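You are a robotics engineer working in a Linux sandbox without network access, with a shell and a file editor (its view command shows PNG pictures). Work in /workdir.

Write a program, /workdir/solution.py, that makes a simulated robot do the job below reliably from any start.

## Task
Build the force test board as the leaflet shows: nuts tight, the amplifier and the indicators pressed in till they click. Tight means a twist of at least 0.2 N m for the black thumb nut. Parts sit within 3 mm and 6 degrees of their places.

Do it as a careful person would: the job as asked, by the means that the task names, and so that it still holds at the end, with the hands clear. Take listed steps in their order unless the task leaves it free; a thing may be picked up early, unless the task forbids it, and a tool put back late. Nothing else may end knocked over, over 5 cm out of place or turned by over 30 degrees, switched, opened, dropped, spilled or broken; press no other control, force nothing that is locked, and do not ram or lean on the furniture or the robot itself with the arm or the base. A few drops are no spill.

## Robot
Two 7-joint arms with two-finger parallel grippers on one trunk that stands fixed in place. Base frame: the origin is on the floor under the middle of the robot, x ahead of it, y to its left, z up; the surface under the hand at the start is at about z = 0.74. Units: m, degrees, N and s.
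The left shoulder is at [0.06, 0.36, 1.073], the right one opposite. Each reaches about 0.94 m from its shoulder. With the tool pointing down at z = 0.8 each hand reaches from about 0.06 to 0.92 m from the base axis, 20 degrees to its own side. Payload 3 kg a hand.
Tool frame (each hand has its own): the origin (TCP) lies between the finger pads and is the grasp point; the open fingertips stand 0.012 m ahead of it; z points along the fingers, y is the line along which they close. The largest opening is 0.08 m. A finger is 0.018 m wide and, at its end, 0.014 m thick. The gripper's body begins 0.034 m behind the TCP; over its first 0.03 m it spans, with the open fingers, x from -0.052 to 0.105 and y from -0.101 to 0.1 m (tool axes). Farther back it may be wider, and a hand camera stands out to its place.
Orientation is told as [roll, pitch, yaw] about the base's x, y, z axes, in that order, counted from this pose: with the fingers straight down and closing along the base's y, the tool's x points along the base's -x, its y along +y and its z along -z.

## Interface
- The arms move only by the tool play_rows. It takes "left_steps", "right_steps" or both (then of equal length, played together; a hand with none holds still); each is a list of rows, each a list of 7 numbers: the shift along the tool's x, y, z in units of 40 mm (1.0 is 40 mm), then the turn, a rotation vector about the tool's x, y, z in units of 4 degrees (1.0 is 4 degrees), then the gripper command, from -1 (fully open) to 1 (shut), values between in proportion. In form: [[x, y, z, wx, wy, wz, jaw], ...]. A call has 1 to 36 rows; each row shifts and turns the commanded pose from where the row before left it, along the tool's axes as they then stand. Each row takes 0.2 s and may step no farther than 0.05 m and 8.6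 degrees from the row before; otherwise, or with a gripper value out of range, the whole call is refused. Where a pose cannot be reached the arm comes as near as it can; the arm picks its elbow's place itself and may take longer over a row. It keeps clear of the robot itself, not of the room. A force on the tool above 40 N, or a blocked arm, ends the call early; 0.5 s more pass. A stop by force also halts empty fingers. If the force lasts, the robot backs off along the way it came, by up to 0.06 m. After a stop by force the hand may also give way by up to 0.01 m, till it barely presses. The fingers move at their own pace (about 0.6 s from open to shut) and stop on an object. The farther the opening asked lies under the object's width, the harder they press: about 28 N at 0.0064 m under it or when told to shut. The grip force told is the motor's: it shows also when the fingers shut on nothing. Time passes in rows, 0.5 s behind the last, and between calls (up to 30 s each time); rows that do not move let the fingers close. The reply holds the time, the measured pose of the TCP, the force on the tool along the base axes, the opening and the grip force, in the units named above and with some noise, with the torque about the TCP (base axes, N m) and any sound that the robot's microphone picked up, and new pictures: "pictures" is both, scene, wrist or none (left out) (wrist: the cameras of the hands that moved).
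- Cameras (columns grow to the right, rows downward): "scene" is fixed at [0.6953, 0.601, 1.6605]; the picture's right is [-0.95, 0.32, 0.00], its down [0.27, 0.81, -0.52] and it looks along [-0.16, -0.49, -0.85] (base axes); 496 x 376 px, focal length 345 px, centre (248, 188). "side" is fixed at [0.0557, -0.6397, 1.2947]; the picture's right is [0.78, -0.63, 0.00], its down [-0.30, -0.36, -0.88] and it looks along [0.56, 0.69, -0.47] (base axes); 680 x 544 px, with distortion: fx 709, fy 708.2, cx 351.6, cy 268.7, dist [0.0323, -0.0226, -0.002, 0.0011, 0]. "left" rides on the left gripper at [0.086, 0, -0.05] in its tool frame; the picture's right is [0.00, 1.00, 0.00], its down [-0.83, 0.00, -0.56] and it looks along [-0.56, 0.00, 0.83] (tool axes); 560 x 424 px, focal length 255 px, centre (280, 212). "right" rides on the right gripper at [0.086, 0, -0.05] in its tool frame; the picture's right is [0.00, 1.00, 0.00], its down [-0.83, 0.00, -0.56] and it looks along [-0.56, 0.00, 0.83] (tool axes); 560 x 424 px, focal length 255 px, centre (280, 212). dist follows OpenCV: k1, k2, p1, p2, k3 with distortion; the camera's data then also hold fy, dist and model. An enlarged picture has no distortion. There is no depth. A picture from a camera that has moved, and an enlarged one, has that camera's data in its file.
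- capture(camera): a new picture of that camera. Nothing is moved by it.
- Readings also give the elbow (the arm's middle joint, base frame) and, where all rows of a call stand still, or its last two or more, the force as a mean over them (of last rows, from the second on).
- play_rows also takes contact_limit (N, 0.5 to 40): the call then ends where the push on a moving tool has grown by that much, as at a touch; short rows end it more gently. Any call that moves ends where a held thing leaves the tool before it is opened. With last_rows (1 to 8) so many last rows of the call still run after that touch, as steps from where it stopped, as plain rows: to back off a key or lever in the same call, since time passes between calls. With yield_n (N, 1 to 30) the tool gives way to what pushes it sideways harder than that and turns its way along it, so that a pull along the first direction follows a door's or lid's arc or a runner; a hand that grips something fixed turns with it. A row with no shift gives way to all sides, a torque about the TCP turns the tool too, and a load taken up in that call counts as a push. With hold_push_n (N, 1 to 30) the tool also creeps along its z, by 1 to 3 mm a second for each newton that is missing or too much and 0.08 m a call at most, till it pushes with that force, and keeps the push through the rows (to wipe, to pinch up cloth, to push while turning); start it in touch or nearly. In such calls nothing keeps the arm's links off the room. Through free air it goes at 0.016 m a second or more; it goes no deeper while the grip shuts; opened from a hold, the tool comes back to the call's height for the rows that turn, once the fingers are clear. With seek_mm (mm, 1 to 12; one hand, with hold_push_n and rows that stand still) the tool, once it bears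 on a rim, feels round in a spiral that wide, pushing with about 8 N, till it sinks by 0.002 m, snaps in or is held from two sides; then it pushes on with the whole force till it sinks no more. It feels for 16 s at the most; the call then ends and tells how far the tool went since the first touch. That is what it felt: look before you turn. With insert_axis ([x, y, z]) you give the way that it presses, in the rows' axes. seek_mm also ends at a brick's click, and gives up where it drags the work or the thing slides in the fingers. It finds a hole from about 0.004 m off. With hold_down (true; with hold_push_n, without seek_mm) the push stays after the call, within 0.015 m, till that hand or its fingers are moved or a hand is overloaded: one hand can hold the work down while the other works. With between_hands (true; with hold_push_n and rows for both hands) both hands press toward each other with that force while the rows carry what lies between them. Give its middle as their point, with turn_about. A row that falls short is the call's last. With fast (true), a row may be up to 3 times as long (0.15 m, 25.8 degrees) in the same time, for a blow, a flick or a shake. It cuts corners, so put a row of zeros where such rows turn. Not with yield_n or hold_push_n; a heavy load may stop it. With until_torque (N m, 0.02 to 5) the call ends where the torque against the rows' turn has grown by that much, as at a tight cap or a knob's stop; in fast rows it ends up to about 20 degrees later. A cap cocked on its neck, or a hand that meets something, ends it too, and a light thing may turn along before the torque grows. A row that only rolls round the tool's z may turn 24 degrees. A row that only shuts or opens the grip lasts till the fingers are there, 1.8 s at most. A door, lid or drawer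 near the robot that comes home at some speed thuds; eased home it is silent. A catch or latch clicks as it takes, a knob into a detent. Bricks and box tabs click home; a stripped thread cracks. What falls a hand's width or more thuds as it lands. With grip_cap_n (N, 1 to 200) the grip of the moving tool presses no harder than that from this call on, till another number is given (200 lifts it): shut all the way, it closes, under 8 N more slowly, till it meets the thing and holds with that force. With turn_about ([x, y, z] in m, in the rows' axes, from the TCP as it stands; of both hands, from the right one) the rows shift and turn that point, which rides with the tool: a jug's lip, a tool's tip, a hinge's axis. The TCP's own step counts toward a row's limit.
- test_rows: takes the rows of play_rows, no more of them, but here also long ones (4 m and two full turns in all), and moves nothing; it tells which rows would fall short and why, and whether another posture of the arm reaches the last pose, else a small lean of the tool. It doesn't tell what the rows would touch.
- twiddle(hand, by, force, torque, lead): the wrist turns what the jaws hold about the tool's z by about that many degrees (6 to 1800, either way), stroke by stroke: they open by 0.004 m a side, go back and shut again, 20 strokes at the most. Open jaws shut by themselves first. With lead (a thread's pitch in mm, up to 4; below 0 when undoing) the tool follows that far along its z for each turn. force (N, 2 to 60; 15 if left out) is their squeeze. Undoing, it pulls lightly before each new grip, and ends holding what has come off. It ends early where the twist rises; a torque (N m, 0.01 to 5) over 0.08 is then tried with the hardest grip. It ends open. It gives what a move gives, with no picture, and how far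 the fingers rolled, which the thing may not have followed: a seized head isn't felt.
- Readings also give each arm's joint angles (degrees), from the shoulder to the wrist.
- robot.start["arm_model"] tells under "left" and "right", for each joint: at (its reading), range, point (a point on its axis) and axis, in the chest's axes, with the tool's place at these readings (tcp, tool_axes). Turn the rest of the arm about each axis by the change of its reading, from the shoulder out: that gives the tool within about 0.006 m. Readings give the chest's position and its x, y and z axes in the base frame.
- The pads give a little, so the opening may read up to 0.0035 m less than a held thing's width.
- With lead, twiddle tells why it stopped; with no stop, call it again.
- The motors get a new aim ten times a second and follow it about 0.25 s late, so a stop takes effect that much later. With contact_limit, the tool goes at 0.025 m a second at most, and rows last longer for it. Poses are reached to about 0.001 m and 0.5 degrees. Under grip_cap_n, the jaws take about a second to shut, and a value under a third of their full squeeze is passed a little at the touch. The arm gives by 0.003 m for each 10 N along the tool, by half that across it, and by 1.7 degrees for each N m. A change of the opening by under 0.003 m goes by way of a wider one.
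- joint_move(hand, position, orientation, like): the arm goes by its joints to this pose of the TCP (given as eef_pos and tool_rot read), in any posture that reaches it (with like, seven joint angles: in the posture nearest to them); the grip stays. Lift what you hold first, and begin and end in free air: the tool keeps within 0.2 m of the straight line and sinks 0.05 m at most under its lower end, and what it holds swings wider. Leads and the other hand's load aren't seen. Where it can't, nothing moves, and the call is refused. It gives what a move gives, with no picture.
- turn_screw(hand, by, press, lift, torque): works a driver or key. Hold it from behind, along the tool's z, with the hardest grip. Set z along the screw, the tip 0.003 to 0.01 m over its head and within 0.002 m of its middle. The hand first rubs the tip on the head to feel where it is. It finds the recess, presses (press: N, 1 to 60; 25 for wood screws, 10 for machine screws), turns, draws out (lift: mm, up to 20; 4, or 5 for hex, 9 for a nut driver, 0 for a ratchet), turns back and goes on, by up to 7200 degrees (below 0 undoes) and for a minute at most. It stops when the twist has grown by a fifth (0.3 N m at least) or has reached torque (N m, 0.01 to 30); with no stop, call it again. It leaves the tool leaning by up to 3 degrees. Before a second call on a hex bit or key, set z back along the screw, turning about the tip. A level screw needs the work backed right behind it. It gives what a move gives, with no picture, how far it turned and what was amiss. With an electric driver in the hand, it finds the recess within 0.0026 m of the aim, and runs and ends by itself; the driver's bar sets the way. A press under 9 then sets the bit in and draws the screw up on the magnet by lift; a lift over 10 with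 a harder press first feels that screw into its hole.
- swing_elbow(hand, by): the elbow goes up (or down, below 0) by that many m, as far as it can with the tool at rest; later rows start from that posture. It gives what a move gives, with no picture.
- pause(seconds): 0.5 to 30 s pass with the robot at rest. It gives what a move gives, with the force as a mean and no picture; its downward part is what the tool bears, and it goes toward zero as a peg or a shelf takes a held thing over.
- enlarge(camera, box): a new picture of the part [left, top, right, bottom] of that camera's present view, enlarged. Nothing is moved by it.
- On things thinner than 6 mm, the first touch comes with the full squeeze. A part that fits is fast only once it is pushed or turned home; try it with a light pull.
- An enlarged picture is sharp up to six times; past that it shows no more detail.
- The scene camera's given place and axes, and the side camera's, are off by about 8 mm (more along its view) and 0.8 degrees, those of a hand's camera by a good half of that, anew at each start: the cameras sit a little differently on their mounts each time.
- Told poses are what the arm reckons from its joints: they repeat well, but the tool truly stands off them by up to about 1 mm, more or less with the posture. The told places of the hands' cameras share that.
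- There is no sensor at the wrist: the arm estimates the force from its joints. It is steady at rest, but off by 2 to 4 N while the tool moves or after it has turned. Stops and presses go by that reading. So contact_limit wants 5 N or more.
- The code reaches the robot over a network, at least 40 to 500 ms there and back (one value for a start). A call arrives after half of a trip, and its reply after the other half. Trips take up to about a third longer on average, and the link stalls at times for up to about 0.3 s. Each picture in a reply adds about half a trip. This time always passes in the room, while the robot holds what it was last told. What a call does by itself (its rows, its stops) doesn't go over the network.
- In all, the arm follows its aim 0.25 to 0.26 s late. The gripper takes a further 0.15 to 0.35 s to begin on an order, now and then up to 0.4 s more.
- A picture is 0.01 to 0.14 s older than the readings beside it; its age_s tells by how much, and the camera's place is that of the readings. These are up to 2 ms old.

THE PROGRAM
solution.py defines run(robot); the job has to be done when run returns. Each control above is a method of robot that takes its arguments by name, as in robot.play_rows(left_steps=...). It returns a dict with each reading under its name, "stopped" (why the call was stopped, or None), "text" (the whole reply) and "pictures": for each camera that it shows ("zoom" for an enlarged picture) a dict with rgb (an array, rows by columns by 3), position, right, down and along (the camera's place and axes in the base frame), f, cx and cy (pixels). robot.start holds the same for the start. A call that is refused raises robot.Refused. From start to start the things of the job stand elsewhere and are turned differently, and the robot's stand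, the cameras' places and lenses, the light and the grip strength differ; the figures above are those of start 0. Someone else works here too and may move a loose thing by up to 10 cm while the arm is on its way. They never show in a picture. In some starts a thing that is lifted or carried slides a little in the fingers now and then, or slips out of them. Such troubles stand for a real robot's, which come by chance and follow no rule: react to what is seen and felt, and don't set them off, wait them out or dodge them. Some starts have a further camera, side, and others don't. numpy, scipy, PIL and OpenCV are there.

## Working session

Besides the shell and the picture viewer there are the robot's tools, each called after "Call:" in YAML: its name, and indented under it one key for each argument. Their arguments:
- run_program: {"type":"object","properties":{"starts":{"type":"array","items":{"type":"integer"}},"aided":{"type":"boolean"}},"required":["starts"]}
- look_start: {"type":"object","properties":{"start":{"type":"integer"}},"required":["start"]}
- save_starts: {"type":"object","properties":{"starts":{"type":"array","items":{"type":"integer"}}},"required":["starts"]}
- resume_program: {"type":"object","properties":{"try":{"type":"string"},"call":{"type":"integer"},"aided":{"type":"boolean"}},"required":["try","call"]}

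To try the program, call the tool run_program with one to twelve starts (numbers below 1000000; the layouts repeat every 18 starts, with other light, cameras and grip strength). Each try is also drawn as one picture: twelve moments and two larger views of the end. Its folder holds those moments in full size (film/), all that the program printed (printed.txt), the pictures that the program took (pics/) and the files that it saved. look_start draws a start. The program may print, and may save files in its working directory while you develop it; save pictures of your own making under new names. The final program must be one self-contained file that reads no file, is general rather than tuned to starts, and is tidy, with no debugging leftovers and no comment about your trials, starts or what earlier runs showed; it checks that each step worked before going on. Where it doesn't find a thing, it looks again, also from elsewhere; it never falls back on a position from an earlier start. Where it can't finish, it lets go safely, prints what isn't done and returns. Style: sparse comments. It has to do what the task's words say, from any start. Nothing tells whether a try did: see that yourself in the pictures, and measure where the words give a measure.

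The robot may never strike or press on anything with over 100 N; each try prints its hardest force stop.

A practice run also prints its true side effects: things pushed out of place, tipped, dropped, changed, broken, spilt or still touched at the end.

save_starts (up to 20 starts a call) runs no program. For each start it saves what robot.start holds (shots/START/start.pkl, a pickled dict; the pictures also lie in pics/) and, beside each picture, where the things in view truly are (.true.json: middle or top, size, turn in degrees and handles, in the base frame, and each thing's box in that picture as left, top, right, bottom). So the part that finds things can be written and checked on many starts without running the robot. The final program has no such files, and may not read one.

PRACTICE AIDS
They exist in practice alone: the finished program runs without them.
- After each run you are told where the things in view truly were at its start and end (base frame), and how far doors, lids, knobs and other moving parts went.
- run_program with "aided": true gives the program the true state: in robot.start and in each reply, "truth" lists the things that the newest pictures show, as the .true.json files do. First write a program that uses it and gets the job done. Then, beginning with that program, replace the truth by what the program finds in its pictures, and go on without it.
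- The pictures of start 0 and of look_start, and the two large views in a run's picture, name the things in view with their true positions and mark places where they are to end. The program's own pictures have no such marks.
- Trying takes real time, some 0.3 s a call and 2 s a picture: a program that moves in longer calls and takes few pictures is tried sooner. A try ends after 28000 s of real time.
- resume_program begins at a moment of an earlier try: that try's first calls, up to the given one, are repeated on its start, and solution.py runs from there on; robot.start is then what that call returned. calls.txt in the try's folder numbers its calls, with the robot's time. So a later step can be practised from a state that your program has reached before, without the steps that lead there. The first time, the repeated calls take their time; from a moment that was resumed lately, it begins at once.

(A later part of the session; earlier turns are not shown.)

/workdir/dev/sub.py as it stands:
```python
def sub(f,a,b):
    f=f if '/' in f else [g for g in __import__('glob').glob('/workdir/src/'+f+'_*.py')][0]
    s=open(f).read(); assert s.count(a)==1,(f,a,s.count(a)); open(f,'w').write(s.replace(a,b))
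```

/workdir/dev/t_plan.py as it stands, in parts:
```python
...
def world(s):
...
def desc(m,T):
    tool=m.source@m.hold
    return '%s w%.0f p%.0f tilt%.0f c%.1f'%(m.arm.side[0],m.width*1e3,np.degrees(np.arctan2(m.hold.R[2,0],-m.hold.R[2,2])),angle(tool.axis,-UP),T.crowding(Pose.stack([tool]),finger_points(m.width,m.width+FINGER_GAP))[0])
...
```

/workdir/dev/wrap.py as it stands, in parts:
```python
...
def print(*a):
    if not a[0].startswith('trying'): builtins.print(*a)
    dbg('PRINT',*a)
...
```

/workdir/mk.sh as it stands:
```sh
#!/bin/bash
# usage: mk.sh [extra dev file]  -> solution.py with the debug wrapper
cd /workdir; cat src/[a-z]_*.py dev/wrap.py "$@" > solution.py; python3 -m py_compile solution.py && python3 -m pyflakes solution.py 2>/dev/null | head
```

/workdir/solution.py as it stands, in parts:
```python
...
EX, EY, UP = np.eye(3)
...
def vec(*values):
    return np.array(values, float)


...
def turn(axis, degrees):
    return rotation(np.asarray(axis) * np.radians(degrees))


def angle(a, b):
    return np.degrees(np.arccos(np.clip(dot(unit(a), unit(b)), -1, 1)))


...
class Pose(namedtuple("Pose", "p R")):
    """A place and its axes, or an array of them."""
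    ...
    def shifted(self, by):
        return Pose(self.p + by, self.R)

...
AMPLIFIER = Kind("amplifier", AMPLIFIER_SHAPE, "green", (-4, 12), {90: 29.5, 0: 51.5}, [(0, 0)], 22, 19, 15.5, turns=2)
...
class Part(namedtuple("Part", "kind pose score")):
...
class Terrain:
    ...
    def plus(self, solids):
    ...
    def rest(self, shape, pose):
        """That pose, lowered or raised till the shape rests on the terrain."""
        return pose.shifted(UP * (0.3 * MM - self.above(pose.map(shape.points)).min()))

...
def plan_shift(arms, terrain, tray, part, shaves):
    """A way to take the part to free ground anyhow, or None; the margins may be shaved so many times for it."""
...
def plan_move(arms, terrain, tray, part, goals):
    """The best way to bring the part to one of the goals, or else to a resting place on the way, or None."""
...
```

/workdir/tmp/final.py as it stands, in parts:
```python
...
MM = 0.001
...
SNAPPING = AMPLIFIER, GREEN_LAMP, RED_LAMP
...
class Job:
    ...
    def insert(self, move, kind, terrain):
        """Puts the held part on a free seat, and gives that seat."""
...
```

View /workdir/tmp/m.png

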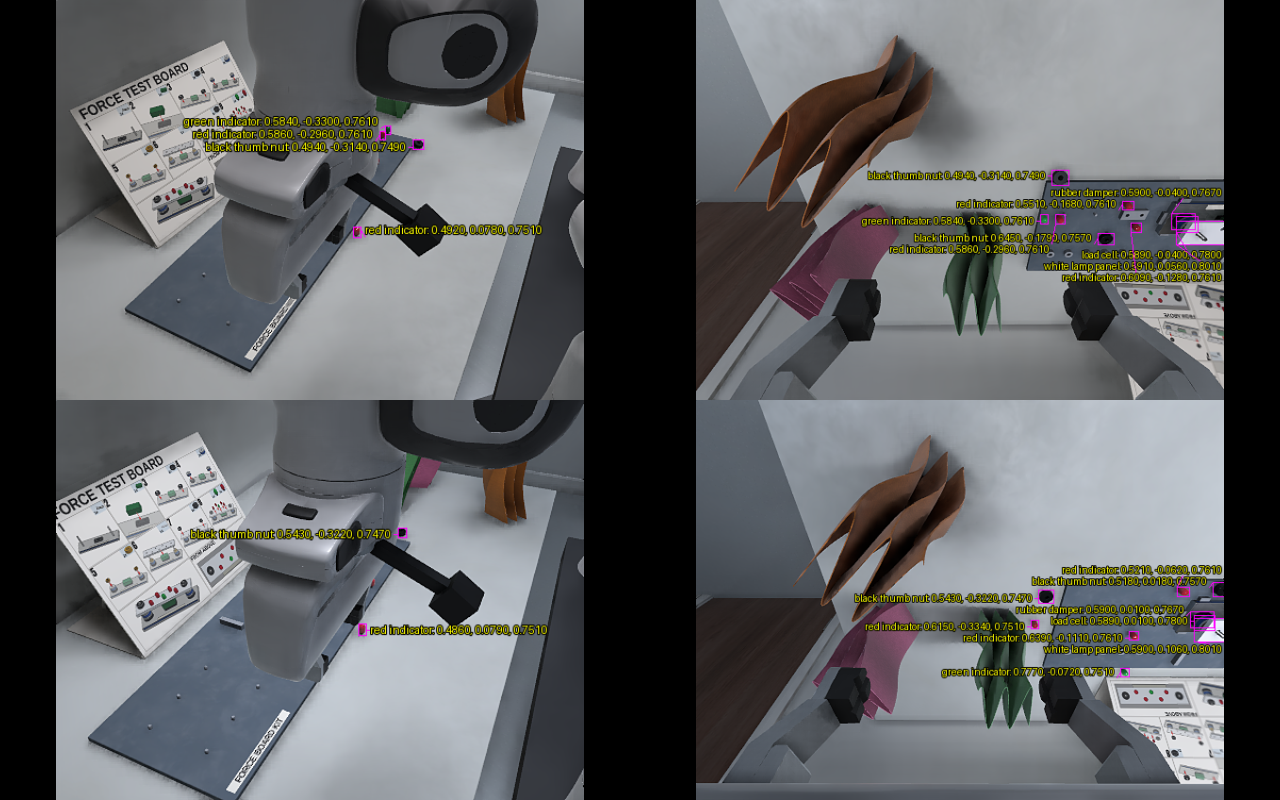

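```bash
cd /workdir && cat > tmp/e7.py <<'EOF'
import sys; sys.path.insert(0,'/workdir/dev')
from sub import sub
sub('g','''            elif height < 2 * MM and (kind not in SNAPPING or self.clicked or efforts > 1):
                return
''','''            elif height < 2 * MM and (kind not in SNAPPING or self.clicked):
                return
            elif height < 2 * MM and efforts > 1:
                print(f"the {kind.name} sits flush after two hard presses, but gave no click")
                return
''')
EOF
python3 tmp/e7.py; cat src/[a-z]_*.py > tmp/final.py; python3 -m py_compile tmp/final.py; awk 'length>120{print FILENAME": "FNR}' tmp/final.py; python3 -m pyflakes tmp/final.py 2>&1 | head; diff <(cat src_024/[a-z]_*.py) tmp/final.py; (timeout 500 python3 dev/t_plan.py 1 4 7 11 2>&1 | cut -c1-170 | tail -20)
```

```text
python3.13: No module named pyflakes
741,742c741,743
<         """The same with less of a margin round things."""
<         return Terrain(self.corner, cv2.erode(self.height, np.ones((3, 3), np.uint8)) - 0.6 * MM)
---
>         """The same with less of a margin round things, most so round the tall ones, which are known least well."""
>         low, tall = (cv2.erode(self.height, np.ones((size, size), np.uint8)) for size in (3, 5))
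>         return Terrain(self.corner, np.where(low > low.min() + 0.1, tall, low) - 0.6 * MM)
797a799
> PIN_POINTS = np.array([(x, y, z) for x, y in PINS for z in (-7, -9, -11)]) * MM
924a927,937
> def turned_over(views, pose):
>     """The amplifier's pose with its box turned over if its pins show on the other face, else None."""
>     def evidence(pose):
>         return sum(int(shows(view, tint_mask(view, tint), pose.map(PIN_POINTS))[1].sum()) * sign
>                    for view in views if (view.eye.p - pose.p) @ pose.axis < 0
>                    for tint, sign in (("brass", 2), ("green", -1)))
> 
>     twin = pose @ at(0, 0, 7.5, turn(EY, 180))
>     return twin if evidence(twin) > evidence(pose) + 2 else None
> 
> 
937c950
<     pose = squared(kind, best.pose)
---
>     pose = kind is AMPLIFIER and turned_over(views, best.pose) or squared(kind, best.pose)
995a1009,1013
> def tabled(rows):
>     poses, widths, costs = zip(*rows)
>     return Grasps(Pose.stack(poses), np.array(widths), np.array(costs))
> 
> 
1019,1020c1037
<     poses, widths, costs = zip(*rows)
<     return Grasps(Pose.stack(poses), np.array(widths), np.array(costs))
---
>     return tabled(rows)
1033,1034c1050,1057
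<     poses, widths, costs = zip(*rows)
<     return Grasps(Pose.stack(poses), np.array(widths), np.array(costs))
---
>     return tabled(rows)
> 
> 
> def edge_grasps():
>     """Holds across the panel that may be off its middle and askew."""
>     choices = itertools.product(range(-60, 61, 15), range(-8, 9, 2), (-90, 90), np.arange(6, 13.1, 0.5))
>     return tabled((at(0, y, 0, turn(EY, roll) @ tool_axes(yaw)) @ at(0, 0, -z), PANEL.widths[yaw] * MM,
>                    abs(y) / 50 + abs(roll) / 3 + z) for y, roll, yaw, z in choices if z + abs(roll) / 2 <= 13)
1074,1079c1097,1106
< def plan_shift(arms, terrain, tray, part):
<     """A way to take the part to free ground anyhow, or None."""
<     options = rough_grasps(part)
<     targets = [terrain.rest(part.kind.shape, Pose(spot, turn(UP, yaw) @ part.pose.R))
<                for spot in free_spots(terrain, tray)[:1] for yaw in (0, 90, 180, 270)]
<     for _ in range(3 if targets else 0):
---
> def plan_shift(arms, terrain, tray, part, shaves):
>     """A way to take the part to free ground anyhow, or None; the margins may be shaved so many times for it."""
>     if part.kind is PANEL:
>         options, rest = edge_grasps(), tray @ PANEL_REST
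>         targets = [Pose(rest.p, turn(UP, yaw) @ rest.R) for yaw in (0, 180) if norm(part.pose.p - rest.p) > 0.02]
>     else:
>         options = rough_grasps(part)
>         targets = [terrain.rest(part.kind.shape, Pose(spot, turn(UP, yaw) @ part.pose.R))
>                    for spot in free_spots(terrain, tray)[:1] for yaw in (0, 90, 180, 270)]
>     for _ in range(1 + shaves if targets else 0):
1244a1272,1274
>     def visits_to(self, part):
>         return sum(norm(place - part.pose.p) < 15 * MM for place in self.visits)
> 
1391c1421,1423
<         self.loose = distinct(self.loose + [part for part in found if not self.is_built_in(part)])
---
>         known = self.loose + [part for part in found if not self.is_built_in(part)]
>         self.loose = [part for tint in (*LEAST_TINT, PANEL.tint)
>                       for part in distinct(part for part in known if part.kind.tint == tint)]
1524a1557,1558
>                 if snaps:
>                     arm.move(arm.pose.shifted(0.5 * MM * UP))  # fingertips that bear on the panel catch as they open
1556c1590,1592
<         return best.pose.p[2] - seat.p[2] if best.score > 0.4 and has_tint(kind, [view], best.pose) else None
---
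>         shown = best.score > 0.4 and has_tint(kind, [view], best.pose)
>         upside_down = kind is AMPLIFIER and turned_over([view], best.pose)
>         return best.pose.p[2] - seat.p[2] if shown and not upside_down else None
1603c1639,1642
<             elif height < 2 * MM and (kind not in SNAPPING or self.clicked or efforts > 1):
---
>             elif height < 2 * MM and (kind not in SNAPPING or self.clicked):
>                 return
>             elif height < 2 * MM and efforts > 1:
>                 print(f"the {kind.name} sits flush after two hard presses, but gave no click")
1615d1653
<             visits = sum(norm(place - part.pose.p) < 15 * MM for place in self.visits)
1617c1655,1656
<             return min(self.trust(part), 0.55) + 0.01 * part.score + 0.3 * strayed + 0.05 * lying - 0.04 * visits
---
>             return (min(self.trust(part), 0.55) + 0.01 * part.score + 0.3 * strayed + 0.05 * lying
>                     - 0.04 * self.visits_to(part))
1631c1670
<         kind, terrain = part.kind, self.terrain(without=part)
---
>         kind, terrain, shaves = part.kind, self.terrain(without=part), 1 + min(self.visits_to(part), 3)
1638c1677
<                 move, tight = None if kind is PANEL else plan_shift(self.arms, terrain, self.tray, part), part.pose.p
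---
>                 move, tight = plan_shift(self.arms, terrain, self.tray, part, shaves), part.pose.p
1645c1684
<             move = plan_shift(self.arms, self.terrain(without=other), self.tray, other)
---
>             move = plan_shift(self.arms, self.terrain(without=other), self.tray, other, shaves)
1 | ampl | [  51 -422   -8] | t0 h0 | 0s | r w30 p30 tilt30 c1.2
1 | indi | [ -54 -445  -13] | t90 h90 | 18s | r w14 p-45 tilt45 c2.6 | -> [-159 -120] t90 | r w14 p-41 tilt49 c2.0
1 | indi | [186  55 -13] | t90 h165 | 2s | ROUGH l w18 p72 tilt18 c0.7 | 
4 | ampl | [  -1 -425   -8] | t0 h0 | 0s | r w52 p41 tilt41 c0.3
4 | indi | [-190   26  -13] | t90 h-0 | 16s | r w14 p-90 tilt0 c0.0 | -> [ -49 -260] t90 | l w14 p-41 tilt49 c0.9
4 | indi | [-141 -376  -13] | t90 h-5 | 13s | r w22 p180 tilt15 c0.7 | -> [ -49 -260] t90 | l w14 p-41 tilt49 c0.9
7 | spac | [-95 203  -8] | t90 h-175 | 2s | l w24 p-53 tilt37 c2.0
7 | indi | [ 190 -148  -13] | t90 h-125 | 1s | ROUGH l w21 p72 tilt18 c0.0 | 
7 | indi | [  45 -434   -9] | t0 h0 | 1s | r w14 p37 tilt37 c0.3
11 | ampl | [-100 -382   -5] | t90 h28 | 12s | r w52 p-75 tilt15 c1.2 | -> [ -50 -259] t90 | l w52 p-37 tilt53 c0.0
11 | nut | [ 183 -293   -8] | t48 h-0 | 2s | r w27 p-49 tilt1 c0.8
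```

```bash
cd /workdir && cat > tmp/t_up.py <<'EOF'
import sys; sys.path.insert(0,'/workdir/dev')
from t_plan import *
for s,(x,y,yaw) in ((13,(-100,-36,-35)),(13,(0,0,0)),(5,(-44,-178,40)),(1,(52,-422,132)),(10,(60,-261,10))):
    arms,tray,room,parts,leaf=world(s); K=AMPLIFIER
    T=room.plus([q.points for q in parts if q.kind is not K]); goals=[(tray@K.seats[0]).shifted(UP*K.entry)]
    p=Part(K,T.rest(K.shape,Pose(tray.p+vec(x,y,0)*MM,turn(UP,yaw)@turn(EY,180))),1); out=[]; t=time.time()
    for leg in range(5):
        m=plan_move(arms,T,tray,p,goals)
        if m is None:
            m=plan_shift(arms,T,tray,p,3); out.append('ROUGH '+desc(m,T) if m else 'FAIL')
            if not m: break
        else: out.append(desc(m,T))
        if m.targets is goals: break
        p=Part(K,m.targets[0],1); out.append('-> %s t%.0f'%(np.int32((p.pose.p-tray.p)*1e3)[:2],angle(p.pose.axis,UP)))
    print(s,x,y,'%.0fs'%(time.time()-t),*out,sep=' | ')
EOF
python3 tmp/t_up.py; rm -rf src_029; cp -r src src_029; ./mk.sh; tail -5 solution.py | cut -c1-120
```

```text
13 | -100 | -36 | 13s | r w52 p-127 tilt53 c0.0 | -> [-159 -210] t90 | r w52 p-37 tilt53 c1.0
13 | 0 | 0 | 11s | l w52 p-127 tilt53 c0.4 | -> [-159 -210] t90 | r w52 p-37 tilt53 c1.0
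5 | -44 | -178 | 11s | l w52 p-127 tilt53 c0.0 | -> [-160 -209] t90 | r w52 p-41 tilt49 c0.1
1 | 52 | -422 | 24s | ROUGH r w30 p-144 tilt36 c0.9 | -> [-159 -120] t180 | r w52 p-131 tilt49 c0.5 | -> [-159 -120] t90 | l w52 p-37 tilt53 c1.2
10 | 60 | -261 | 12s | r w52 p150 tilt30 c1.0 | -> [-159    0] t90 | l w52 p-37 tilt53 c1.2
def run(robot):
    try: _run(robot)
    except _Stop: builtins.print('TIME CAP')
    except Exception: dbg('CRASH',traceback.format_exc()); builtins.print(traceback.format_exc()[-600:])
    _save(None); dbg('END cpu',time.process_time(),'MB',resource.getrusage(resource.RUSAGE_SELF).ru_maxrss//1024)
```

Call:
run_program:
  starts: [97,98,99,100,101,102,103,104,105,106,107,108]

```text
start 97: the program ran to its end; ended at 1150 s after 465 calls; force stops 0; side effects: none; picture: runs/029_start97/film.png
truly, at the start (base frame, m): rubber damper middle [0.564, 0.523, 0.755], turned 165.0 degrees; load cell middle [0.637, 0.403, 0.758], turned 132.0 degrees; brass spacer middle [0.494, 0.359, 0.752], turned -93.0 degrees; rubber damper middle [0.494, 0.422, 0.751], turned 129.0 degrees; load cell middle [0.721, 0.54, 0.758], turned -23.0 degrees; brass spacer middle [0.839, 0.502, 0.744], turned 105.0 degrees; white lamp panel middle [0.715, 0.155, 0.766], turned -90.0 degrees; black thumb nut middle [0.614, -0.227, 0.757], turned 90.0 degrees; black thumb nut middle [0.517, -0.122, 0.757], turned -131.0 degrees; green amplifier middle [0.758, -0.064, 0.758], turned -1.0 degrees; red indicator middle [0.627, -0.069, 0.761], turned -134.0 degrees; red indicator middle [0.784, -0.138, 0.751], turned 130.0 degrees; green indicator middle [0.78, 0.007, 0.747], turned 143.0 degrees; red indicator middle [0.724, -0.249, 0.751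], turned 18.0 degrees; red indicator middle [0.635, -0.279, 0.751], turned 46.0 degrees; force board base middle [0.59, 0.155, 0.786], turned -90.0 degrees
truly, at the end (base frame, m): rubber damper middle [0.59, 0.061, 0.767], turned 92.0 degrees; load cell middle [0.589, 0.061, 0.78], turned 118.0 degrees; brass spacer middle [0.591, 0.25, 0.792], turned 147.0 degrees; rubber damper middle [0.59, 0.251, 0.767], turned 147.0 degrees; load cell middle [0.591, 0.251, 0.78], turned -74.0 degrees; brass spacer middle [0.589, 0.06, 0.792], turned -37.0 degrees; white lamp panel middle [0.589, 0.155, 0.801], turned -90.0 degrees; black thumb nut middle [0.59, 0.25, 0.812], turned -150.0 degrees; black thumb nut middle [0.589, 0.06, 0.812], turned -179.0 degrees; green amplifier middle [0.59, 0.155, 0.776], turned -90.0 degrees; red indicator middle [0.601, 0.128, 0.809], turned -140.0 degrees; red indicator middle [0.602, 0.182, 0.809], turned 179.0 degrees; green indicator middle [0.577, 0.155, 0.809], turned 108.0 degrees; red indicator middle [0.577, 0.101, 0.809], turned 31.0 degrees; red indicator middle [0.578, 0.209, 0.809], turned -62.0 degrees
The board is built.

start 98: the program ran to its end; ended at 1240 s after 583 calls; force stops 0; side effects: none; picture: runs/029_start98/film.png
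truly, at the start (base frame, m): rubber damper middle [0.759, 0.333, 0.755], turned 34.0 degrees; load cell middle [0.668, 0.503, 0.755], turned -115.0 degrees; brass spacer middle [0.644, 0.434, 0.754], turned 41.0 degrees; rubber damper middle [0.668, 0.147, 0.755], turned 1.0 degrees; load cell middle [0.643, 0.385, 0.758], turned 177.0 degrees; brass spacer middle [0.556, 0.267, 0.754], turned -11.0 degrees; white lamp panel middle [0.715, 0.105, 0.766], turned -90.0 degrees; black thumb nut middle [0.779, -0.296, 0.747], turned -161.0 degrees; black thumb nut middle [0.626, -0.135, 0.757], turned -179.0 degrees; green amplifier middle [0.512, -0.068, 0.762], turned 60.0 degrees; red indicator middle [0.637, -0.087, 0.761], turned -89.0 degrees; red indicator middle [0.689, -0.336, 0.747], turned -152.0 degrees; green indicator middle [0.633, -0.332, 0.751], turned 14.0 degrees; red indicator middle [0.529, 0.094, 0.761], turned 168.0 degrees; red indicator middle [0.538, -0.279, 0.761], turned -92.0 degrees; force board base middle [0.59, 0.105, 0.786], turned -90.0 degrees
truly, at the end (base frame, m): rubber damper middle [0.589, 0.01, 0.767], turned 49.0 degrees; load cell middle [0.591, 0.201, 0.78], turned -50.0 degrees; brass spacer middle [0.591, 0.201, 0.792], turned 43.0 degrees; rubber damper middle [0.591, 0.201, 0.767], turned 7.0 degrees; load cell middle [0.59, 0.011, 0.78], turned 136.0 degrees; brass spacer middle [0.589, 0.011, 0.792], turned -89.0 degrees; white lamp panel middle [0.59, 0.106, 0.801], turned -91.0 degrees; black thumb nut middle [0.591, 0.201, 0.812], turned -107.0 degrees; black thumb nut middle [0.589, 0.011, 0.812], turned -158.0 degrees; green amplifier middle [0.59, 0.106, 0.776], turned 90.0 degrees; red indicator middle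 [0.577, 0.052, 0.809], turned 12.0 degrees; red indicator middle [0.602, 0.132, 0.809], turned 129.0 degrees; red indicator middle [0.601, 0.078, 0.811], turned -114.0 degrees; red indicator middle [0.578, 0.16, 0.809], turned -32.0 degrees
the red indicator sits flush after two hard presses, but gave no click
The board is built.

start 99: the program ran to its end; ended at 1035 s after 478 calls; force stops 0; side effects: none; picture: runs/029_start99/film.png
truly, at the start (base frame, m): rubber damper middle [0.479, 0.346, 0.745], turned 70.0 degrees; load cell middle [0.764, 0.344, 0.758], turned 40.0 degrees; brass spacer middle [0.463, 0.22, 0.744], turned -7.0 degrees; rubber damper middle [0.687, 0.449, 0.754], turned 74.0 degrees; load cell middle [0.761, 0.44, 0.758], turned -85.0 degrees; brass spacer middle [0.604, 0.331, 0.754], turned 83.0 degrees; white lamp panel middle [0.715, 0.055, 0.766], turned -90.0 degrees; black thumb nut middle [0.494, -0.314, 0.75], turned -24.0 degrees; black thumb nut middle [0.645, -0.179, 0.757], turned 149.0 degrees; green amplifier middle [0.478, -0.188, 0.752], turned 47.0 degrees; red indicator middle [0.492, 0.078, 0.751], turned 162.0 degrees; red indicator middle [0.609, -0.128, 0.761], turned 19.0 degrees; green indicator middle [0.584, -0.33, 0.761], turned 156.0 degrees; red indicator middle [0.551, -0.168, 0.761], turned -99.0 degrees; red indicator middle [0.586, -0.296, 0.761], turned 40.0 degrees; force board base middle [0.59, 0.055, 0.786], turned -90.0 degrees
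truly, at the end (base frame, m): rubber damper middle [0.589, 0.149, 0.767], turned 67.0 degrees; load cell middle [0.59, -0.041, 0.78], turned 56.0 degrees; brass spacer middle [0.59, -0.041, 0.792], turned -17.0 degrees; rubber damper middle [0.589, -0.041, 0.767], turned 75.0 degrees; load cell middle [0.589, 0.149, 0.78], turned -137.0 degrees; brass spacer middle [0.59, 0.149, 0.792], turned 35.0 degrees; white lamp panel middle [0.589, 0.053, 0.801], turned -90.0 degrees; black thumb nut middle [0.589, 0.149, 0.812], turned 163.0 degrees; black thumb nut middle [0.589, -0.041, 0.812], turned 141.0 degrees; green amplifier middle [0.589, 0.054, 0.776], turned 89.0 degrees; red indicator middle [0.577, 0.107, 0.809], turned 83.0 degrees; red indicator middle [0.601, 0.08, 0.809], turned -85.0 degrees; green indicator middle [0.577, 0.053, 0.809], turned -136.0 degrees; red indicator middle [0.601, 0.026, 0.809], turned -77.0 degrees; red indicator middle [0.577, -0.001, 0.809], turned 44.0 degrees
The board is built.

start 100: the program ran to its end; ended at 1039 s after 501 calls; force stops 0; side effects: none; picture: runs/029_start100/film.png
truly, at the start (base frame, m): rubber damper middle [0.75, 0.179, 0.755], turned 44.0 degrees; load cell middle [0.65, 0.407, 0.754], turned -119.0 degrees; brass spacer middle [0.692, 0.179, 0.754], turned -144.0 degrees; rubber damper middle [0.499, 0.359, 0.753], turned -83.0 degrees; load cell middle [0.712, 0.309, 0.758], turned 143.0 degrees; brass spacer middle [0.578, 0.382, 0.754], turned 165.0 degrees; white lamp panel middle [0.715, 0.005, 0.766], turned -90.0 degrees; black thumb nut middle [0.733, -0.221, 0.757], turned 12.0 degrees; black thumb nut middle [0.566, -0.235, 0.757], turned -17.0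 degrees; green amplifier middle [0.67, -0.256, 0.762], turned 87.0 degrees; red indicator middle [0.777, -0.351, 0.751], turned -28.0 degrees; red indicator middle [0.659, -0.405, 0.751], turned 46.0 degrees; green indicator middle [0.395, -0.337, 0.747], turned -79.0 degrees; red indicator middle [0.649, -0.11, 0.761], turned 0.0 degrees; red indicator middle [0.734, -0.349, 0.761], turned -76.0 degrees; force board base middle [0.59, 0.005, 0.786], turned -90.0 degrees
truly, at the end (base frame, m): rubber damper middle [0.59, 0.099, 0.767], turned 37.0 degrees; load cell middle [0.589, -0.09, 0.78], turned -155.0 degrees; brass spacer middle [0.591, 0.099, 0.792], turned 25.0 degrees; rubber damper middle [0.59, -0.09, 0.767], turned -27.0 degrees; load cell middle [0.591, 0.1, 0.78], turned 109.0 degrees; brass spacer middle [0.59, -0.091, 0.792], turned -146.0 degrees; white lamp panel middle [0.589, 0.005, 0.801], turned -90.0 degrees; black thumb nut middle [0.589, -0.09, 0.812], turned -25.0 degrees; black thumb nut middle [0.59, 0.1, 0.812], turned -36.0 degrees; green amplifier middle [0.59, 0.005, 0.776], turned 90.0 degrees; red indicator middle [0.578, 0.059, 0.809], turned -92.0 degrees; red indicator middle [0.577, -0.049, 0.809], turned -154.0 degrees; green indicator middle [0.577, 0.005, 0.809], turned -17.0 degrees; red indicator middle [0.601, -0.023, 0.809], turned -7.0 degrees; red indicator middle [0.602, 0.031, 0.809], turned -44.0 degrees
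The board is built.

start 101: the program ran to its end; ended at 1151 s after 554 calls; force stops 1, the hardest at 40 N; side effects: none; picture: runs/029_start101/film.png
truly, at the start (base frame, m): rubber damper middle [0.775, 0.372, 0.751], turned 5.0 degrees; load cell middle [0.562, 0.486, 0.758], turned 68.0 degrees; brass spacer middle [0.647, 0.391, 0.754], turned 172.0 degrees; rubber damper middle [0.743, 0.307, 0.755], turned -105.0 degrees; load cell middle [0.516, 0.377, 0.758], turned 75.0 degrees; brass spacer middle [0.666, 0.458, 0.754], turned -179.0 degrees; white lamp panel middle [0.715, 0.105, 0.766], turned -90.0 degrees; black thumb nut middle [0.773, -0.188, 0.752], turned -165.0 degrees; black thumb nut middle [0.755, -0.083, 0.757], turned -141.0 degrees; green amplifier middle [0.489, -0.277, 0.755], turned -62.0 degrees; red indicator middle [0.608, -0.156, 0.761], turned -88.0 degrees; red indicator middle [0.523, -0.063, 0.761], turned -133.0 degrees; green indicator middle [0.575, -0.306, 0.751], turned -63.0 degrees; red indicator middle [0.523, 0.009, 0.761], turned 175.0 degrees; red indicator middle [0.783, -0.24, 0.751], turned 113.0 degrees; force board base middle [0.59, 0.105, 0.786], turned -90.0 degrees
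truly, at the end (base frame, m): rubber damper middle [0.591, 0.2, 0.767], turned -87.0 degrees; load cell middle [0.59, 0.009, 0.78], turned 94.0 degrees; brass spacer middle [0.591, 0.199, 0.792], turned 141.0 degrees; rubber damper middle [0.589, 0.009, 0.767], turned -86.0 degrees; load cell middle [0.591, 0.199, 0.78], turned 65.0 degrees; brass spacer middle [0.59, 0.009, 0.792], turned 119.0 degrees; white lamp panel middle [0.59, 0.103, 0.801], turned -90.0 degrees; black thumb nut middle [0.591, 0.199, 0.812], turned 174.0 degrees; black thumb nut middle [0.59, 0.009, 0.812], turned -163.0 degrees; green amplifier middle [0.59, 0.104, 0.776], turned -90.0 degrees; red indicator middle [0.578, 0.049, 0.809], turned -29.0 degrees; red indicator middle [0.579, 0.157, 0.809], turned -45.0 degrees; green indicator middle [0.578, 0.103, 0.809], turned 29.0 degrees; red indicator middle [0.603, 0.13, 0.809], turned 166.0 degrees; red indicator middle [0.602, 0.076, 0.809], turned 85.0 degrees
The board is built.

start 102: the program ran to its end; ended at 878 s after 439 calls; force stops 0; side effects: none; picture: runs/029_start102/film.png
truly, at the start (base frame, m): rubber damper middle [0.501, 0.157, 0.753], turned 62.0 degrees; load cell middle [0.515, 0.386, 0.758], turned 46.0 degrees; brass spacer middle [0.66, 0.592, 0.754], turned 171.0 degrees; rubber damper middle [0.429, 0.371, 0.745], turned -65.0 degrees; load cell middle [0.785, 0.506, 0.748], turned 18.0 degrees; brass spacer middle [0.649, 0.515, 0.754], turned 175.0 degrees; white lamp panel middle [0.715, 0.205, 0.766], turned -90.0 degrees; black thumb nut middle [0.547, 0.048, 0.757], turned 75.0 degrees; black thumb nut middle [0.718, -0.221, 0.747], turned -145.0 degrees; green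 amplifier middle [0.769, -0.132, 0.757], turned -29.0 degrees; red indicator middle [0.667, 0.098, 0.761], turned -179.0 degrees; red indicator middle [0.527, -0.044, 0.761], turned -173.0 degrees; green indicator middle [0.648, 0.027, 0.761], turned 168.0 degrees; red indicator middle [0.647, -0.144, 0.761], turned -24.0 degrees; red indicator middle [0.624, -0.2, 0.751], turned 86.0 degrees; force board base middle [0.59, 0.205, 0.786], turned -90.0 degrees
truly, at the end (base frame, m): rubber damper middle [0.591, 0.3, 0.767], turned 76.0 degrees; load cell middle [0.591, 0.299, 0.78], turned 45.0 degrees; brass spacer middle [0.59, 0.109, 0.792], turned 123.0 degrees; rubber damper middle [0.59, 0.11, 0.767], turned -36.0 degrees; load cell middle [0.59, 0.11, 0.78], turned -40.0 degrees; brass spacer middle [0.59, 0.299, 0.792], turned 142.0 degrees; white lamp panel middle [0.591, 0.204, 0.801], turned -90.0 degrees; black thumb nut middle [0.59, 0.11, 0.812], turned 47.0 degrees; black thumb nut middle [0.591, 0.3, 0.812], turned -56.0 degrees; green amplifier middle [0.59, 0.205, 0.776], turned 89.0 degrees; red indicator middle [0.603, 0.231, 0.809], turned -168.0 degrees; red indicator middle [0.603, 0.177, 0.809], turned -126.0 degrees; green indicator middle [0.579, 0.204, 0.809], turned 154.0 degrees; red indicator middle [0.579, 0.15, 0.809], turned 21.0 degrees; red indicator middle [0.579, 0.258, 0.809], turned 104.0 degrees
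The board is built.

start 103: the program ran to its end; ended at 946 s after 475 calls; force stops 2, the hardest at 40 N; side effects: none; picture: runs/029_start103/film.png
truly, at the start (base frame, m): rubber damper middle [0.511, 0.355, 0.755], turned -180.0 degrees; load cell middle [0.631, 0.622, 0.748], turned -54.0 degrees; brass spacer middle [0.703, 0.564, 0.754], turned -85.0 degrees; rubber damper middle [0.519, 0.423, 0.755], turned -31.0 degrees; load cell middle [0.761, 0.533, 0.758], turned 72.0 degrees; brass spacer middle [0.659, 0.314, 0.754], turned 72.0 degrees; white lamp panel middle [0.715, 0.205, 0.766], turned -90.0 degrees; black thumb nut middle [0.781, -0.051, 0.747], turned 82.0 degrees; black thumb nut middle [0.663, -0.222, 0.747], turned 23.0 degrees; green amplifier middle [0.477, 0.26, 0.752], turned 22.0 degrees; red indicator middle [0.653, -0.061, 0.761], turned -51.0 degrees; red indicator middle [0.59, -0.232, 0.751], turned 106.0 degrees; green indicator middle [0.538, -0.161, 0.761], turned 135.0 degrees; red indicator middle [0.506, 0.0, 0.761], turned 3.0 degrees; red indicator middle [0.522, -0.213, 0.751], turned -21.0 degrees; force board base middle [0.59, 0.205, 0.786], turned -90.0 degrees
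truly, at the end (base frame, m): rubber damper middle [0.589, 0.111, 0.767], turned -144.0 degrees; load cell middle [0.589, 0.111, 0.78], turned -44.0 degrees; brass spacer middle [0.59, 0.111, 0.792], turned -162.0 degrees; rubber damper middle [0.591, 0.3, 0.767], turned -33.0 degrees; load cell middle [0.591, 0.301, 0.78], turned 55.0 degrees; brass spacer middle [0.592, 0.301, 0.792], turned 158.0 degrees; white lamp panel middle [0.591, 0.206, 0.801], turned -91.0 degrees; black thumb nut middle [0.591, 0.301, 0.812], turned 118.0 degrees; black thumb nut middle [0.589, 0.111, 0.812], turned 49.0 degrees; green amplifier middle [0.59, 0.206, 0.776], turned 89.0 degrees; red indicator middle [0.578, 0.152, 0.809], turned 54.0 degrees; red indicator middle [0.602, 0.178, 0.809], turned -125.0 degrees; green indicator middle [0.579, 0.206, 0.809], turned -105.0 degrees; red indicator middle [0.579, 0.26, 0.809], turned 10.0 degrees; red indicator middle [0.603, 0.232, 0.809], turned -65.0 degrees
The board is built.

start 104: the program ran to its end; ended at 910 s after 429 calls; force stops 0; side effects: none; picture: runs/029_start104/film.png
truly, at the start (base frame, m): rubber damper middle [0.512, -0.016, 0.745], turned 76.0 degrees; load cell middle [0.581, 0.447, 0.758], turned 130.0 degrees; brass spacer middle [0.831, 0.432, 0.744], turned -15.0 degrees; rubber damper middle [0.671, 0.385, 0.755], turned 154.0 degrees; load cell middle [0.536, 0.272, 0.748], turned 71.0 degrees; brass spacer middle [0.67, 0.472, 0.754], turned 103.0 degrees; white lamp panel middle [0.765, 0.105, 0.766], turned -90.0 degrees; black thumb nut middle [0.539, 0.122, 0.747], turned -143.0 degrees; black thumb nut middle [0.639, -0.336, 0.747], turned 86.0 degrees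; green amplifier middle [0.548, -0.299, 0.752], turned 133.0 degrees; red indicator middle [0.689, -0.252, 0.761], turned 149.0 degrees; red indicator middle [0.712, 0.045, 0.761], turned -9.0 degrees; green indicator middle [0.691, -0.334, 0.751], turned -177.0 degrees; red indicator middle [0.829, -0.239, 0.751], turned 10.0 degrees; red indicator middle [0.797, -0.264, 0.761], turned -2.0 degrees; force board base middle [0.64, 0.105, 0.786], turned -90.0 degrees
truly, at the end (base frame, m): rubber damper middle [0.64, 0.01, 0.767], turned 86.0 degrees; load cell middle [0.64, 0.2, 0.78], turned 146.0 degrees; brass spacer middle [0.639, 0.009, 0.792], turned -106.0 degrees; rubber damper middle [0.64, 0.2, 0.767], turned 147.0 degrees; load cell middle [0.64, 0.01, 0.78], turned 30.0 degrees; brass spacer middle [0.64, 0.199, 0.792], turned 69.0 degrees; white lamp panel middle [0.639, 0.104, 0.801], turned -90.0 degrees; black thumb nut middle [0.64, 0.2, 0.812], turned -172.0 degrees; black thumb nut middle [0.597, -0.419, 0.747], turned 86.0 degrees; green amplifier middle [0.64, 0.105, 0.776], turned -90.0 degrees; red indicator middle [0.689, -0.252, 0.761], turned 149.0 degrees; red indicator middle [0.712, 0.045, 0.761], turned -9.0 degrees; green indicator middle [0.691, -0.334, 0.751], turned -177.0 degrees; red indicator middle [0.829, -0.239, 0.751], turned 10.0 degrees; red indicator middle [0.797, -0.264, 0.761], turned -2.0 degrees
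Stopped: gave up on the thumb nut. Not done: thumb nut, green indicator, red indicator, red indicator, red indicator, red indicator.

start 105: the program ran to its end; ended at 858 s after 442 calls; force stops 0; side effects: none; picture: runs/029_start105/film.png
truly, at the start (base frame, m): rubber damper middle [0.624, 0.27, 0.755], turned -70.0 degrees; load cell middle [0.487, 0.295, 0.753], turned 88.0 degrees; brass spacer middle [0.807, 0.378, 0.744], turned -74.0 degrees; rubber damper middle [0.501, 0.15, 0.753], turned -12.0 degrees; load cell middle [0.779, 0.438, 0.753], turned -167.0 degrees; brass spacer middle [0.726, 0.413, 0.754], turned -36.0 degrees; white lamp panel middle [0.715, 0.105, 0.766], turned -90.0 degrees; black thumb nut middle [0.731, -0.088, 0.757], turned 161.0 degrees; black thumb nut middle [0.677, -0.282, 0.757], turned 20.0 degrees; green amplifier middle [0.504, -0.07, 0.757], turned 12.0 degrees; red indicator middle [0.483, -0.124, 0.751], turned -91.0 degrees; red indicator middle [0.524, -0.125, 0.761], turned -145.0 degrees; green indicator middle [0.677, -0.327, 0.751], turned -175.0 degrees; red indicator middle [0.78, 0.05, 0.751], turned -9.0 degrees; red indicator middle [0.814, -0.129, 0.751], turned -108.0 degrees; force board base middle [0.59, 0.105, 0.786], turned -90.0 degrees
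truly, at the end (base frame, m): rubber damper middle [0.59, 0.012, 0.767], turned -70.0 degrees; load cell middle [0.589, 0.202, 0.78], turned 101.0 degrees; brass spacer middle [0.59, 0.201, 0.792], turned -101.0 degrees; rubber damper middle [0.589, 0.201, 0.767], turned 8.0 degrees; load cell middle [0.589, 0.012, 0.78], turned 102.0 degrees; brass spacer middle [0.589, 0.012, 0.792], turned -45.0 degrees; white lamp panel middle [0.589, 0.107, 0.801], turned -91.0 degrees; black thumb nut middle [0.589, 0.011, 0.812], turned 151.0 degrees; black thumb nut middle [0.589, 0.201, 0.812], turned 66.0 degrees; green amplifier middle [0.589, 0.106, 0.776], turned 90.0 degrees; red indicator middle [0.577, 0.053, 0.809], turned -24.0 degrees; red indicator middle [0.601, 0.134, 0.809], turned -115.0 degrees; green indicator middle [0.577, 0.107, 0.809], turned -151.0 degrees; red indicator middle [0.578, 0.161, 0.809], turned -80.0 degrees; red indicator middle [0.601, 0.08, 0.809], turned -63.0 degrees
The board is built.

start 106: the program ran to its end; ended at 1802 s after 822 calls; force stops 0; side effects: none; picture: runs/029_start106/film.png
truly, at the start (base frame, m): rubber damper middle [0.476, 0.303, 0.745], turned -3.0 degrees; load cell middle [0.594, 0.396, 0.758], turned -84.0 degrees; brass spacer middle [0.64, 0.467, 0.754], turned 37.0 degrees; rubber damper middle [0.706, 0.342, 0.755], turned -14.0 degrees; load cell middle [0.792, 0.411, 0.748], turned -21.0 degrees; brass spacer middle [0.775, 0.21, 0.75], turned 72.0 degrees; white lamp panel middle [0.715, 0.105, 0.766], turned -90.0 degrees; black thumb nut middle [0.543, -0.322, 0.747], turned 46.0 degrees; black thumb nut middle [0.518, 0.018, 0.757], turned -44.0 degrees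; green amplifier middle [0.569, -0.263, 0.762], turned 150.0 degrees; red indicator middle [0.615, -0.334, 0.751], turned -34.0 degrees; red indicator middle [0.521, -0.062, 0.761], turned -177.0 degrees; green indicator middle [0.777, -0.072, 0.751], turned 10.0 degrees; red indicator middle [0.639, -0.111, 0.761], turned 143.0 degrees; red indicator middle [0.486, 0.079, 0.751], turned -22.0 degrees; force board base middle [0.59, 0.105, 0.786], turned -90.0 degrees
truly, at the end (base frame, m): rubber damper middle [0.591, 0.201, 0.767], turned 10.0 degrees; load cell middle [0.591, 0.201, 0.78], turned -107.0 degrees; brass spacer middle [0.59, 0.011, 0.792], turned -168.0 degrees; rubber damper middle [0.59, 0.012, 0.767], turned -59.0 degrees; load cell middle [0.589, 0.011, 0.78], turned 16.0 degrees; brass spacer middle [0.591, 0.201, 0.792], turned -22.0 degrees; white lamp panel middle [0.591, 0.107, 0.801], turned -90.0 degrees; black thumb nut middle [0.591, 0.201, 0.812], turned 94.0 degrees; black thumb nut middle [0.589, 0.011, 0.812], turned -64.0 degrees; green amplifier middle [0.59, 0.106, 0.776], turned -90.0 degrees; red indicator middle [0.566, -0.372, 0.751], turned -33.0 degrees; red indicator middle [0.603, 0.08, 0.809], turned 166.0 degrees; green indicator middle [0.579, 0.107, 0.809], turned 67.0 degrees; red indicator middle [0.579, 0.053, 0.809], turned 140.0 degrees; red indicator middle [0.603, 0.134, 0.809], turned 0.0 degrees; force board base middle [0.59, 0.106, 0.786], turned -90.0 degrees
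TIME CAP

start 107: the program ran to its end; ended at 960 s after 526 calls; force stops 0; side effects: none; picture: runs/029_start107/film.png
truly, at the start (base frame, m): rubber damper middle [0.577, 0.387, 0.755], turned 172.0 degrees; load cell middle [0.804, 0.367, 0.758], turned 12.0 degrees; brass spacer middle [0.734, 0.418, 0.754], turned 118.0 degrees; rubber damper middle [0.715, 0.266, 0.755], turned 89.0 degrees; load cell middle [0.587, 0.246, 0.758], turned -8.0 degrees; brass spacer middle [0.621, 0.434, 0.754], turned -177.0 degrees; white lamp panel middle [0.765, 0.055, 0.766], turned -90.0 degrees; black thumb nut middle [0.613, -0.373, 0.747], turned -146.0 degrees; black thumb nut middle [0.765, -0.375, 0.747], turned 58.0 degrees; green amplifier middle [0.684, -0.356, 0.752], turned 38.0 degrees; red indicator middle [0.784, -0.209, 0.761], turned 159.0 degrees; red indicator middle [0.546, -0.066, 0.751], turned 143.0 degrees; green indicator middle [0.637, -0.295, 0.761], turned -164.0 degrees; red indicator middle [0.666, -0.231, 0.761], turned 12.0 degrees; red indicator middle [0.833, -0.104, 0.751], turned -86.0 degrees; force board base middle [0.64, 0.055, 0.786], turned -90.0 degrees
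truly, at the end (base frame, m): rubber damper middle [0.64, -0.038, 0.767], turned 129.0 degrees; load cell middle [0.64, -0.038, 0.78], turned 47.0 degrees; brass spacer middle [0.64, -0.038, 0.792], turned 80.0 degrees; rubber damper middle [0.642, 0.151, 0.767], turned 88.0 degrees; load cell middle [0.641, 0.151, 0.78], turned -4.0 degrees; brass spacer middle [0.642, 0.151, 0.792], turned 131.0 degrees; white lamp panel middle [0.642, 0.057, 0.801], turned -90.0 degrees; black thumb nut middle [0.64, -0.038, 0.812], turned -103.0 degrees; black thumb nut middle [0.641, 0.152, 0.812], turned 119.0 degrees; green amplifier middle [0.641, 0.057, 0.776], turned 89.0 degrees; red indicator middle [0.653, 0.03, 0.809], turned -161.0 degrees; red indicator middle [0.654, 0.084, 0.809], turned 171.0 degrees; green indicator middle [0.63, 0.057, 0.809], turned -115.0 degrees; red indicator middle [0.629, 0.003, 0.809], turned 51.0 degrees; red indicator middle [0.63, 0.111, 0.809], turned 13.0 degrees
heard a pop: pressing the parts home again
the red indicator sits flush after two hard presses, but gave no click
the red indicator sits flush after two hard presses, but gave no click
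the green indicator sits flush after two hard presses, but gave no click
the red indicator sits flush after two hard presses, but gave no click
The board is built.

start 108: the program ran to its end; ended at 1023 s after 485 calls; force stops 0; side effects: none; picture: runs/029_start108/film.png
truly, at the start (base frame, m): rubber damper middle [0.487, 0.003, 0.75], turned 37.0 degrees; load cell middle [0.547, 0.37, 0.758], turned -56.0 degrees; brass spacer middle [0.602, 0.261, 0.754], turned -75.0 degrees; rubber damper middle [0.489, 0.16, 0.75], turned -1.0 degrees; load cell middle [0.783, 0.432, 0.748], turned 74.0 degrees; brass spacer middle [0.655, 0.315, 0.754], turned -109.0 degrees; white lamp panel middle [0.715, 0.105, 0.766], turned -90.0 degrees; black thumb nut middle [0.615, -0.219, 0.757], turned -158.0 degrees; black thumb nut middle [0.625, -0.158, 0.757], turned -88.0 degrees; green amplifier middle [0.488, -0.253, 0.752], turned 75.0 degrees; red indicator middle [0.666, -0.195, 0.761], turned -98.0 degrees; red indicator middle [0.741, -0.171, 0.761], turned 137.0 degrees; green indicator middle [0.665, 0.024, 0.761], turned 151.0 degrees; red indicator middle [0.707, -0.321, 0.751], turned -130.0 degrees; red indicator middle [0.818, -0.103, 0.747], turned -86.0 degrees; force board base middle [0.59, 0.105, 0.786], turned -90.0 degrees
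truly, at the end (base frame, m): rubber damper middle [0.591, 0.201, 0.767], turned 39.0 degrees; load cell middle [0.591, 0.201, 0.78], turned -53.0 degrees; brass spacer middle [0.59, 0.011, 0.792], turned -155.0 degrees; rubber damper middle [0.59, 0.011, 0.767], turned -4.0 degrees; load cell middle [0.591, 0.011, 0.78], turned 112.0 degrees; brass spacer middle [0.592, 0.201, 0.792], turned -111.0 degrees; white lamp panel middle [0.591, 0.105, 0.801], turned -90.0 degrees; black thumb nut middle [0.591, 0.201, 0.812], turned 110.0 degrees; black thumb nut middle [0.59, 0.011, 0.812], turned -102.0 degrees; green amplifier middle [0.591, 0.106, 0.776], turned -90.0 degrees; red indicator middle [0.604, 0.132, 0.809], turned -43.0 degrees; red indicator middle [0.58, 0.16, 0.809], turned -175.0 degrees; green indicator middle [0.579, 0.106, 0.809], turned 159.0 degrees; red indicator middle [0.579, 0.052, 0.809], turned -153.0 degrees; red indicator middle [0.603, 0.078, 0.809], turned -91.0 degrees
The board is built.
```

```bash
cd /workdir; for s in 97 98 99 100 101 102 103 104 105 106 107 108; do echo "== $s snaps $(grep -c 'heard:.*snap' runs/029_start$s/log.txt)"; grep -E "PRINT (trying|heard)|UNWIND|go FAILED|passed its limit|left the tool|leant|blocked|pop|CRASH" runs/029_start$s/log.txt | sed 's/^ *[0-9.]* *//' | cut -c1-150 | uniq -c | head -9; done
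```

```text
== 97 snaps 6
== 98 snaps 5
      1 > l [605.4 262.9 848.4] F [-1.8, 0.3, -0.9] w0.0 stopped in row 7 (left hand): the held thing left the tool; the commanded pose is now the measured on
      1 go FAILED left the hand was stopped on its way ([589.5 199.3 861.2] t170 h75 y75) at ([605.4 262.9 848.4] t176 h65 y79) strain 0 [0.65, 17.18, 35.99, 
      1 PRINT trying again: the hand was stopped on its way
      1 PRINT trying again: the load cell has moved
      1 PRINT trying again: the thumb nut isn't where it was seen
      1 > l [590.8 199.6 861.2] F [0.0, 0.3, 0.0] w0.0 stopped in row 7 (left hand): the held thing left the tool; the commanded pose is now the measured one
      1 go FAILED left the hand was stopped on its way ([591.3 200.0 861.2] t170 h150 y150) at ([590.8 199.6 861.2] t170 h147 y150) strain 0 [0.7, 2.96, 48.06
      1 PRINT trying again: the hand was stopped on its way
      2 PRINT trying again: the thumb nut isn't where it was seen
== 99 snaps 6
      1 PRINT trying again: the fingers didn't get the red indicator
== 100 snaps 6
      1 > l [606.3 39.7 863.1] F [-1.9, -0.8, -2.5] w0.0 stopped in row 13 (left hand): the held thing left the tool; the commanded pose is now the measured o
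      1 go FAILED left the hand was stopped on its way ([589.9 -90.1 861.4] t170 h30 y30) at ([606.3 39.7 863.1] t175 h4 y50) strain 0 [0.83, 13.72, 44.17, -9
      1 PRINT trying again: the hand was stopped on its way
      1 > l [590.5 100.5 859.8] F [-1.6, 4.4, -0.7] w0.0 stopped in row 7 (left hand): the held thing left the tool; the commanded pose is now the measured on
      1 go FAILED left the hand was stopped on its way ([590.5 100.4 859.5] t180 h-10 y90) at ([590.5 100.5 859.8] t180 h-180 y90) strain 0 [0.7, 0.01, 36.64,
      1 PRINT trying again: the hand was stopped on its way
      1 PRINT trying again: the thumb nut has moved
      1 PRINT trying again: the red indicator isn't where it was seen
== 101 snaps 6
      1 > l [590.1 10.7 788.9] F [-1.1, 0.7, -0.5] w36.6 the left tool went since the first touch: [-0.0011, 0.0005, 0.0] | stopped in row 4 (left hand): the 
      1 PRINT trying again: the brass spacer has slipped out
      1 > l [646.8 392.3 805.0] F [0.2, -0.5, 0.1] w0.0 stopped in row 1 (left hand): the held thing left the tool; the commanded pose is now the measured one
      1 > l [715.3 106.0 813.2] F [0.6, -1.2, -0.5] w0.0 stopped in row 6 (left hand): the held thing left the tool; the commanded pose is now the measured on
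      1 PRINT trying again: the panel has slipped out
      1 PRINT trying again: the thumb nut has slipped out
      1 > r [778.4 -187.5 801.8] F [0.9, 0.0, 0.0] w0.0 stopped in row 1 (right hand): the held thing left the tool; the commanded pose is now the measured on
      1 PRINT trying again: the thumb nut has slipped out
      1 > l [431.6 -16.3 800.6] F [-0.4, 1.2, -1.3] w0.0 stopped in row 1 (left hand): the held thing left the tool; the commanded pose is now the measured on
== 102 snaps 6
== 103 snaps 6
      1 > l [593.0 299.3 788.5] F [-1.4, 2.3, 0.3] w36.2 stopped in row 4 (left hand): the force on the tool passed its limit at 40 N (the readings are from a
      1 PRINT trying again: the brass spacer has moved
      1 > l [590.6 298.8 819.8] F [-3.9, -5.2, 7.7] w40.3 stopped in row 10 (left hand): the force on the tool passed its limit at 40 N (the readings are from
== 104 snaps 1
      1 PRINT trying again: the thumb nut has moved
      3 PRINT trying again: the thumb nut isn't where it was seen
      2 PRINT trying again: no place to look from
      1 PRINT trying again: the thumb nut isn't where it was seen
      1 PRINT trying again: no place to look from
      4 PRINT trying again: the thumb nut isn't where it was seen
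      5 PRINT trying again: the rubber damper isn't where it was seen
      1 PRINT trying again: no place to look from
      1 PRINT trying again: the thumb nut isn't where it was seen
== 105 snaps 6
== 106 snaps 5
      1 PRINT trying again: the brass spacer isn't where it was seen
      1 > l [716.7 105.8 812.3] F [-0.4, -2.3, -1.9] w0.0 stopped in row 6 (left hand): the held thing left the tool; the commanded pose is now the measured o
      1 PRINT trying again: the panel has slipped out
      2 PRINT trying again: the red indicator isn't where it was seen
     34 PRINT trying again: no room for the fingers round the red indicator
      1 go FAILED right  ([512.3 -270.2 823.4] t140 h-105 y-105) at ([512.1 -270.5 823.5] t140 h-105 y-105) strain 0 [0.65, 36.11, 61.27, -26.56] [17.9, 24.3,
== 107 snaps 7
      1 > r [628.6 111.3 819.0] F [-0.6, 0.2, 0.2] w13.0 heard: pop
      1 PRINT heard a pop: pressing the parts home again
== 108 snaps 6
```

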